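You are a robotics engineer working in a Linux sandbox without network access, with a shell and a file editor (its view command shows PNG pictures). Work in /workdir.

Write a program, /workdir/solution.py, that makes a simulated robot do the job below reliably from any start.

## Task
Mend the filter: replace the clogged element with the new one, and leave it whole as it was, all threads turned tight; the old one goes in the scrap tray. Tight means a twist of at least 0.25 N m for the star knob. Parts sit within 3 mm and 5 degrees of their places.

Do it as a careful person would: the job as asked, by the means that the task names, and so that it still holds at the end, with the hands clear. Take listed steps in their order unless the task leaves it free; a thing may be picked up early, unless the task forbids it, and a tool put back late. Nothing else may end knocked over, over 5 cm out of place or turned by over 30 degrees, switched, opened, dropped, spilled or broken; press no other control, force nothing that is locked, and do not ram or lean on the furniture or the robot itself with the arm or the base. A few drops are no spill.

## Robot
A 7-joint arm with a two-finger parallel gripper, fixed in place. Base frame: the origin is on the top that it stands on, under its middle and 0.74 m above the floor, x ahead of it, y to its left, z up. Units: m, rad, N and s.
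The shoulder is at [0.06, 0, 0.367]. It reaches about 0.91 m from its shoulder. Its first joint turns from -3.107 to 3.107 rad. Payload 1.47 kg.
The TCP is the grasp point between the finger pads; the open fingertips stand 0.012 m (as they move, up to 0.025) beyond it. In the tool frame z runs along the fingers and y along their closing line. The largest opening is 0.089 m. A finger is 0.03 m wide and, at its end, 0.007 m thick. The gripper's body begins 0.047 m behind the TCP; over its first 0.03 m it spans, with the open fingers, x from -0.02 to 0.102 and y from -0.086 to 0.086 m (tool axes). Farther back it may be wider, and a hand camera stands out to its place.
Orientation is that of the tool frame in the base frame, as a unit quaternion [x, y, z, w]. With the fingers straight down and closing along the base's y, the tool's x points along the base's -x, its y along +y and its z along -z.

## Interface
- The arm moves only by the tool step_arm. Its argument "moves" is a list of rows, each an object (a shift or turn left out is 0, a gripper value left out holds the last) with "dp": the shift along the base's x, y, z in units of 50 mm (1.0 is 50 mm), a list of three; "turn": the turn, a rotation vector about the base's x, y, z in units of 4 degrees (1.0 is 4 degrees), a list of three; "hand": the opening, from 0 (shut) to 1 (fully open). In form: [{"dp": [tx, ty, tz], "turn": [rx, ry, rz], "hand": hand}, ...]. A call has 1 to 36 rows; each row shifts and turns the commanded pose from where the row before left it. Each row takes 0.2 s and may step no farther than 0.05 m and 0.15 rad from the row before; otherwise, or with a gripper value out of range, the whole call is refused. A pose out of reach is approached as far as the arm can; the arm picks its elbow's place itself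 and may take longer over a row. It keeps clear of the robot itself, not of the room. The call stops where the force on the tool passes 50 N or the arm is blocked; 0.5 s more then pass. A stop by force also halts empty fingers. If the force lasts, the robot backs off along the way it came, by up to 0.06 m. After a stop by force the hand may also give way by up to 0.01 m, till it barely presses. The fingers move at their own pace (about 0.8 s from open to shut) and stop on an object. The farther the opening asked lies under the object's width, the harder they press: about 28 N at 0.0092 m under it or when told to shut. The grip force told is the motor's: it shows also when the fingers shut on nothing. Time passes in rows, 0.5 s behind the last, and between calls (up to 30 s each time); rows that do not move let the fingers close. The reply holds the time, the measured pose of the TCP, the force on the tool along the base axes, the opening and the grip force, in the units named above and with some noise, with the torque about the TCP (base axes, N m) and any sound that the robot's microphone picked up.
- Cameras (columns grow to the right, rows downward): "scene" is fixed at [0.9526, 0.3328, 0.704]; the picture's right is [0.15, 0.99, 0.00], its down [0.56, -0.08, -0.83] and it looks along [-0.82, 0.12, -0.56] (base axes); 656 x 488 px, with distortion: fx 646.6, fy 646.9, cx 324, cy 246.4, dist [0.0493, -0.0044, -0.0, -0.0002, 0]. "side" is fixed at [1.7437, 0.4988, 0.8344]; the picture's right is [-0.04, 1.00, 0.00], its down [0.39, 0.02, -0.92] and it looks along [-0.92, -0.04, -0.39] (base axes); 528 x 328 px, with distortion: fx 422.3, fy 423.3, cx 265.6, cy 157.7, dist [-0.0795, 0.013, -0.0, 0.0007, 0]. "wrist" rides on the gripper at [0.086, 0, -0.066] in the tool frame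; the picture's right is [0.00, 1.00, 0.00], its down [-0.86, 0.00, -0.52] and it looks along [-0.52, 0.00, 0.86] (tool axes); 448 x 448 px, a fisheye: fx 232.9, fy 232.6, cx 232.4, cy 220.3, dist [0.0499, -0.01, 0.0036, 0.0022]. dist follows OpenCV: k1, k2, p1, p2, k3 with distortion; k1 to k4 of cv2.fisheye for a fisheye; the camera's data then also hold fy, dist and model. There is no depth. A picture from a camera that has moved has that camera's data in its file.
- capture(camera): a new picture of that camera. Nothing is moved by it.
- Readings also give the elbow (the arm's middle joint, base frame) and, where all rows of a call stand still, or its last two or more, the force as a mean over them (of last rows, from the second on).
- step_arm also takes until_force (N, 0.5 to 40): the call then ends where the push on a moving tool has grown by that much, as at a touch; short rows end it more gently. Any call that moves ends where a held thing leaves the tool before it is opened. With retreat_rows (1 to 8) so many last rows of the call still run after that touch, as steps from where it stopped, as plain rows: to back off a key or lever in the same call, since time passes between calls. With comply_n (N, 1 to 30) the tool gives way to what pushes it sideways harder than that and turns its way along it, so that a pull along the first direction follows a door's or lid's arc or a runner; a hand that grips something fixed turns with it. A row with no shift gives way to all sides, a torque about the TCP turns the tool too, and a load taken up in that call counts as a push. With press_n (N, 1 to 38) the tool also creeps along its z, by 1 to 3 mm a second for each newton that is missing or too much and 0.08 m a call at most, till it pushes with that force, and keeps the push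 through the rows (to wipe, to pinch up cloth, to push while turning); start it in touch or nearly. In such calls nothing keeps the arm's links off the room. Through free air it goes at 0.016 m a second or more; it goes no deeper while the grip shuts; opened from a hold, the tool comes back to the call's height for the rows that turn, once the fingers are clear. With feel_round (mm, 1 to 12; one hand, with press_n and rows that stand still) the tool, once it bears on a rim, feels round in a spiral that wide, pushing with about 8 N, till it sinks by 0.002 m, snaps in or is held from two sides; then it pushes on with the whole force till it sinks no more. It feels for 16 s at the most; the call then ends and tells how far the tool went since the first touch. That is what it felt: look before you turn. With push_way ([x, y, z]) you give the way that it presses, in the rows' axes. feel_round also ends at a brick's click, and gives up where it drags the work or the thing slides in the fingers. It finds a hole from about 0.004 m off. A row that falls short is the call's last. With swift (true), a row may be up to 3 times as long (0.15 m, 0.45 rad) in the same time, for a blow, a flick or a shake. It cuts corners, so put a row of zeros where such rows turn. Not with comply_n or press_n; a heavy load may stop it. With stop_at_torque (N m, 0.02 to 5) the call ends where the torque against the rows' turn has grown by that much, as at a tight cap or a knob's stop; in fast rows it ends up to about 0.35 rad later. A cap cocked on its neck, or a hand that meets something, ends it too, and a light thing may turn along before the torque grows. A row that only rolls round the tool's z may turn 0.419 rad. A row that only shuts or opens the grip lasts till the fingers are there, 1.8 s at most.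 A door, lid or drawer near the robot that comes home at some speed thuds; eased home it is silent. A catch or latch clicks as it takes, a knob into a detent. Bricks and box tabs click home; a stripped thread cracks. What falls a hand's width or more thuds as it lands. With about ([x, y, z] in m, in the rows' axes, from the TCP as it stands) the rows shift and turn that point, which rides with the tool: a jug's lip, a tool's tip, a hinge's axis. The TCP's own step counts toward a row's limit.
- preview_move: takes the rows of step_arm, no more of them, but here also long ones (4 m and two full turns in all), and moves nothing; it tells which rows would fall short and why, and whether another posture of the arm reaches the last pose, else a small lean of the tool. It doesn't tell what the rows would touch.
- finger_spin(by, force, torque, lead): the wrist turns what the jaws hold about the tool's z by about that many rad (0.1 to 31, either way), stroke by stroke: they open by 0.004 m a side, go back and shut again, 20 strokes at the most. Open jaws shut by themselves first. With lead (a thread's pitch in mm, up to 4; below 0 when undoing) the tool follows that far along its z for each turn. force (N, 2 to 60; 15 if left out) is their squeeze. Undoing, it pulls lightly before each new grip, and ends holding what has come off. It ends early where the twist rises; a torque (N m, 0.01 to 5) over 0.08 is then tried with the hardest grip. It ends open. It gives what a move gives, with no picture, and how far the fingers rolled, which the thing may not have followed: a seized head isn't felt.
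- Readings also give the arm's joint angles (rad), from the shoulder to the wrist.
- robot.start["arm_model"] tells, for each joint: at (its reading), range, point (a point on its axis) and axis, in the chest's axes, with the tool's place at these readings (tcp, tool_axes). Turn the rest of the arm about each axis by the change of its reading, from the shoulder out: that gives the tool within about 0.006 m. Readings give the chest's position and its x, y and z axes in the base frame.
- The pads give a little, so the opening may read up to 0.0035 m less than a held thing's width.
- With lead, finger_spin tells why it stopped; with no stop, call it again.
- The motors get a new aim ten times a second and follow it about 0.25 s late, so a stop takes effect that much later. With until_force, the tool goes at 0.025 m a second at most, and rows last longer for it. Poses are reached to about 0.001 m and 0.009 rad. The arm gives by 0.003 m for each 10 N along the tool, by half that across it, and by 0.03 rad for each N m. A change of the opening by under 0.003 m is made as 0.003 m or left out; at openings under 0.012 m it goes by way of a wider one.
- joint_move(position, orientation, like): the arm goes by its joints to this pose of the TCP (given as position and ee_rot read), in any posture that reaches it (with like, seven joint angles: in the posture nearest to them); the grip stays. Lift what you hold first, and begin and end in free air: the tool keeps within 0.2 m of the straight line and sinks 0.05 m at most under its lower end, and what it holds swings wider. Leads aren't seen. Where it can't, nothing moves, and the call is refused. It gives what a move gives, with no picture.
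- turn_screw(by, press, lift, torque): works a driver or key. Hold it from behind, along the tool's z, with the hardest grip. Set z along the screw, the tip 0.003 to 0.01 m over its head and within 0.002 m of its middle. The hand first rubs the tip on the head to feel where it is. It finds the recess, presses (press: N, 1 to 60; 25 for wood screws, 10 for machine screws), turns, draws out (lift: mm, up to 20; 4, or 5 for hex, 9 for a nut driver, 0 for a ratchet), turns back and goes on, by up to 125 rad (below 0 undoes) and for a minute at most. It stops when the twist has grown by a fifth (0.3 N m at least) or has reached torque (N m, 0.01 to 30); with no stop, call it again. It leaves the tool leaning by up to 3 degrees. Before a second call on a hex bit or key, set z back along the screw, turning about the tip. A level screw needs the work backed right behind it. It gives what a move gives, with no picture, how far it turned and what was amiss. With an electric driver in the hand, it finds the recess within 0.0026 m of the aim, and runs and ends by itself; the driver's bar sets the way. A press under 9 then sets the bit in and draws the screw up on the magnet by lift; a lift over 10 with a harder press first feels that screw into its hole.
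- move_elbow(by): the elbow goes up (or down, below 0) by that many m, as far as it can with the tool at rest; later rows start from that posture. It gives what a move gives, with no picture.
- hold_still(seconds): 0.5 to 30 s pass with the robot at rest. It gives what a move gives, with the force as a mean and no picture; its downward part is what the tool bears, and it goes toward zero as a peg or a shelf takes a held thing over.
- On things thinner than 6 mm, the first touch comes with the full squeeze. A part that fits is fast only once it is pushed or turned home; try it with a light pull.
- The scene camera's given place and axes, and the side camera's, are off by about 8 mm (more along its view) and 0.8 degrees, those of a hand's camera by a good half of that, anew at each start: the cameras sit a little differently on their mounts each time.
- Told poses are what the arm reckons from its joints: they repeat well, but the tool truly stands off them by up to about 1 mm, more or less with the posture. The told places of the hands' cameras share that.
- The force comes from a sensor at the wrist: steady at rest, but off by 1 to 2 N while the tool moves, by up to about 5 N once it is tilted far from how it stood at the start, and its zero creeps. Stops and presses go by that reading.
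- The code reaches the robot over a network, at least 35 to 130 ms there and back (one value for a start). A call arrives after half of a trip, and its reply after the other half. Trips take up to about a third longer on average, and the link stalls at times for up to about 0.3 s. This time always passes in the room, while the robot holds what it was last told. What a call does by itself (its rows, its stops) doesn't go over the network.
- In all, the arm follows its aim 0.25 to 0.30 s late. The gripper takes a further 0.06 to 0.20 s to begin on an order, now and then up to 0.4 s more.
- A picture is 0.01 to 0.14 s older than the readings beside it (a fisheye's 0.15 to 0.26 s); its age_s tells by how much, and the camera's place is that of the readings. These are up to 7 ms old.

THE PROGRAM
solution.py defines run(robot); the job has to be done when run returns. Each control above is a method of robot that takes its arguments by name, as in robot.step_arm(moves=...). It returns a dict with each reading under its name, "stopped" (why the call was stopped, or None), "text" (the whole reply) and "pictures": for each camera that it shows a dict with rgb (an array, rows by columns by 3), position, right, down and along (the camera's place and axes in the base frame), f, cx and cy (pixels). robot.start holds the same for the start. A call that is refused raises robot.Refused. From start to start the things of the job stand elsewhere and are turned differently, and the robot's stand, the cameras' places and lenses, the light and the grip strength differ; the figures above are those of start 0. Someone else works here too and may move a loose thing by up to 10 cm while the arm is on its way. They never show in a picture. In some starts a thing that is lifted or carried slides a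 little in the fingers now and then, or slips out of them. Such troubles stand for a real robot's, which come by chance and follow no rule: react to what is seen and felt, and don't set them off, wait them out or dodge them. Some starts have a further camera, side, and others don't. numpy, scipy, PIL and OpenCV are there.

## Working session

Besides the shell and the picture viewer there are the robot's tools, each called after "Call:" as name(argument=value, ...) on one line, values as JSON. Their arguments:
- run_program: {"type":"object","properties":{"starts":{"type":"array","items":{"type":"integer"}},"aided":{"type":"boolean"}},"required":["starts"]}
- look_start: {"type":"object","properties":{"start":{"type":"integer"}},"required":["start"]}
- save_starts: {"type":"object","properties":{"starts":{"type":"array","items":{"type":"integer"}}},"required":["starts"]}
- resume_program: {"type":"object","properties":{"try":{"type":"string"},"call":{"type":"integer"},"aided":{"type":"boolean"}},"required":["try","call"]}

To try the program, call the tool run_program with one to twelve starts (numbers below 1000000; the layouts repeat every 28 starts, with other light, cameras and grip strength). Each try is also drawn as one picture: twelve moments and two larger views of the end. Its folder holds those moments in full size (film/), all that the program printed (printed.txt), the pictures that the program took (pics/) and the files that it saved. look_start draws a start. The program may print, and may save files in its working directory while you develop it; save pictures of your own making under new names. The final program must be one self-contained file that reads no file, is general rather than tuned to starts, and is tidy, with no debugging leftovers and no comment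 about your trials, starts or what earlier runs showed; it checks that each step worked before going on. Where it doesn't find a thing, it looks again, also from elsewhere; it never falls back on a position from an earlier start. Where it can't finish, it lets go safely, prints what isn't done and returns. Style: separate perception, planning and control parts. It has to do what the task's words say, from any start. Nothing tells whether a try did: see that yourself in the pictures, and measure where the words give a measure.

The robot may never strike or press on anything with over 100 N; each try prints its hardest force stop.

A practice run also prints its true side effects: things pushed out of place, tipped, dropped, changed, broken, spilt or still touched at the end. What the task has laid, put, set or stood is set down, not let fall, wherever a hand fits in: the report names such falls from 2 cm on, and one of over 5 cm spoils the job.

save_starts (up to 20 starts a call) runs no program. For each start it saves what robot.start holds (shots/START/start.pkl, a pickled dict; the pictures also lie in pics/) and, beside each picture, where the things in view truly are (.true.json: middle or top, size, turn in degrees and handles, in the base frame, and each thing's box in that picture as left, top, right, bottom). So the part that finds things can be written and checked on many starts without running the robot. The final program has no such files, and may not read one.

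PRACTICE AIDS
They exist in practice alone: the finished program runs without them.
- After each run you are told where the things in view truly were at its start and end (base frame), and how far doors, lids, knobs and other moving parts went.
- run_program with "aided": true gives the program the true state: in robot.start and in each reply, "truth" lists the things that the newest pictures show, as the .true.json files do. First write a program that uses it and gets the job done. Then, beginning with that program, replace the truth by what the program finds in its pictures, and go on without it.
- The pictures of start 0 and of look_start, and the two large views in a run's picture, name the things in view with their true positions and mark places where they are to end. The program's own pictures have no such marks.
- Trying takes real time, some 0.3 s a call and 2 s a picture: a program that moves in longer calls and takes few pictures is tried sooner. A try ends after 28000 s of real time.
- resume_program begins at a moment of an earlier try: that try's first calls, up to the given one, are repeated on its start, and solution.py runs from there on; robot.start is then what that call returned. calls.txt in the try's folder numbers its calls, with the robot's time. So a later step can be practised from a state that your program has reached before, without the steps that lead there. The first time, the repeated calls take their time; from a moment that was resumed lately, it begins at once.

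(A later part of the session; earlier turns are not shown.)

View /workdir/v.png

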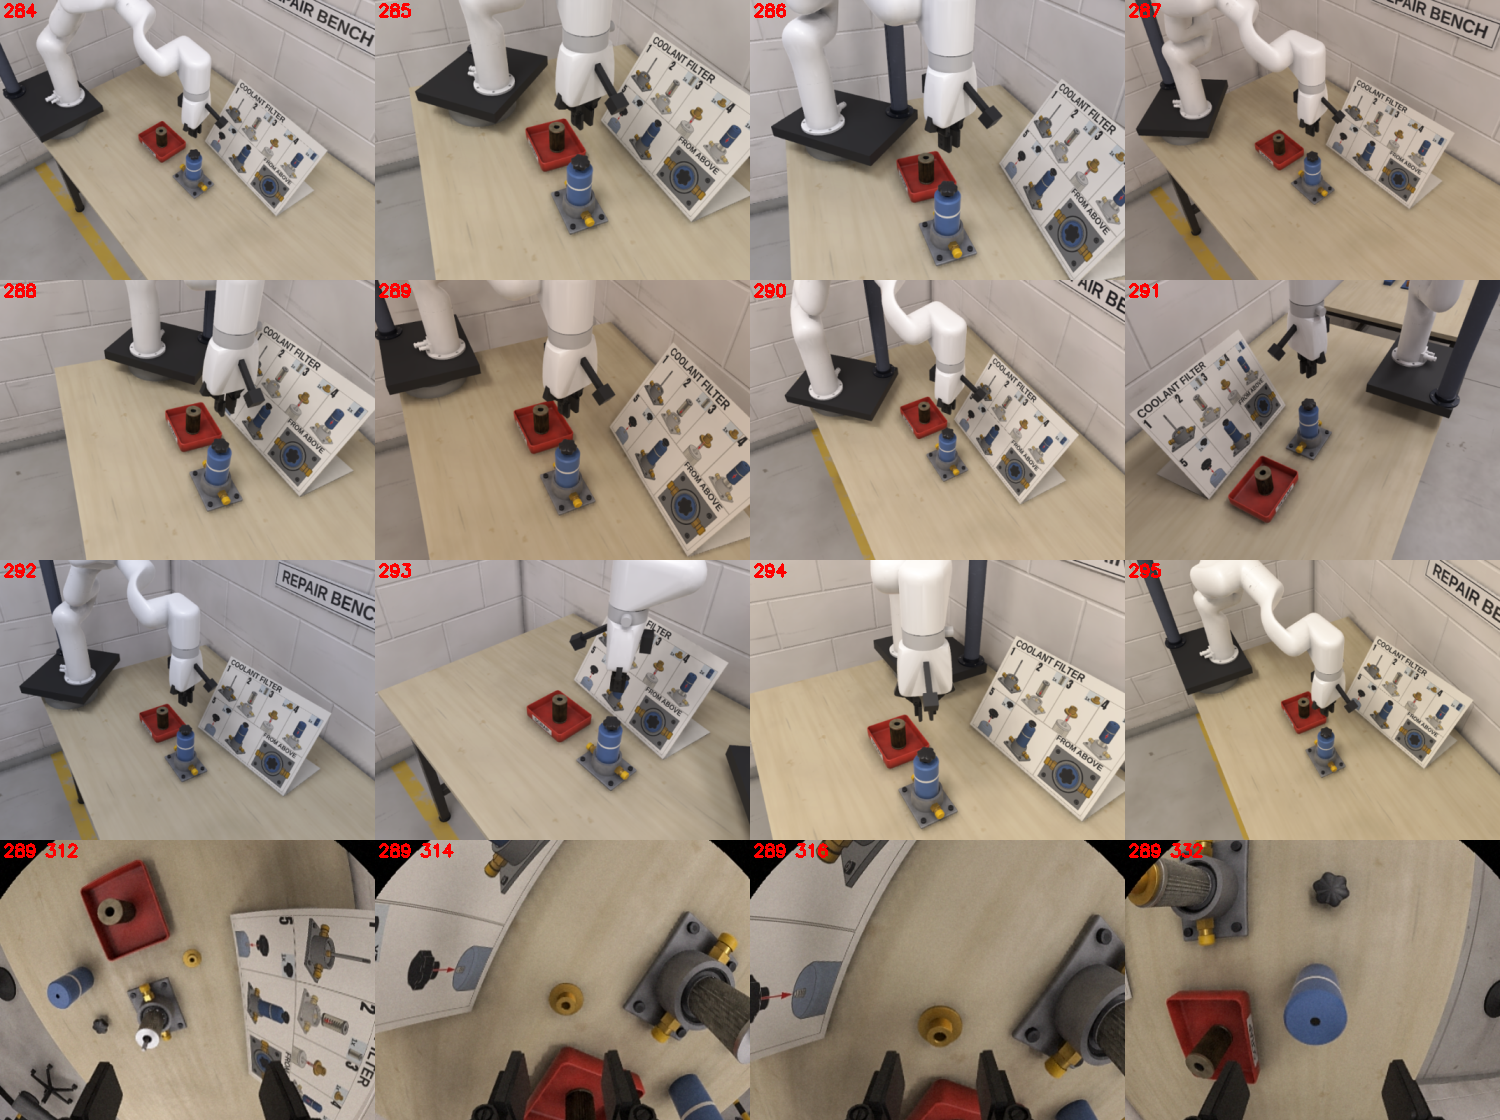

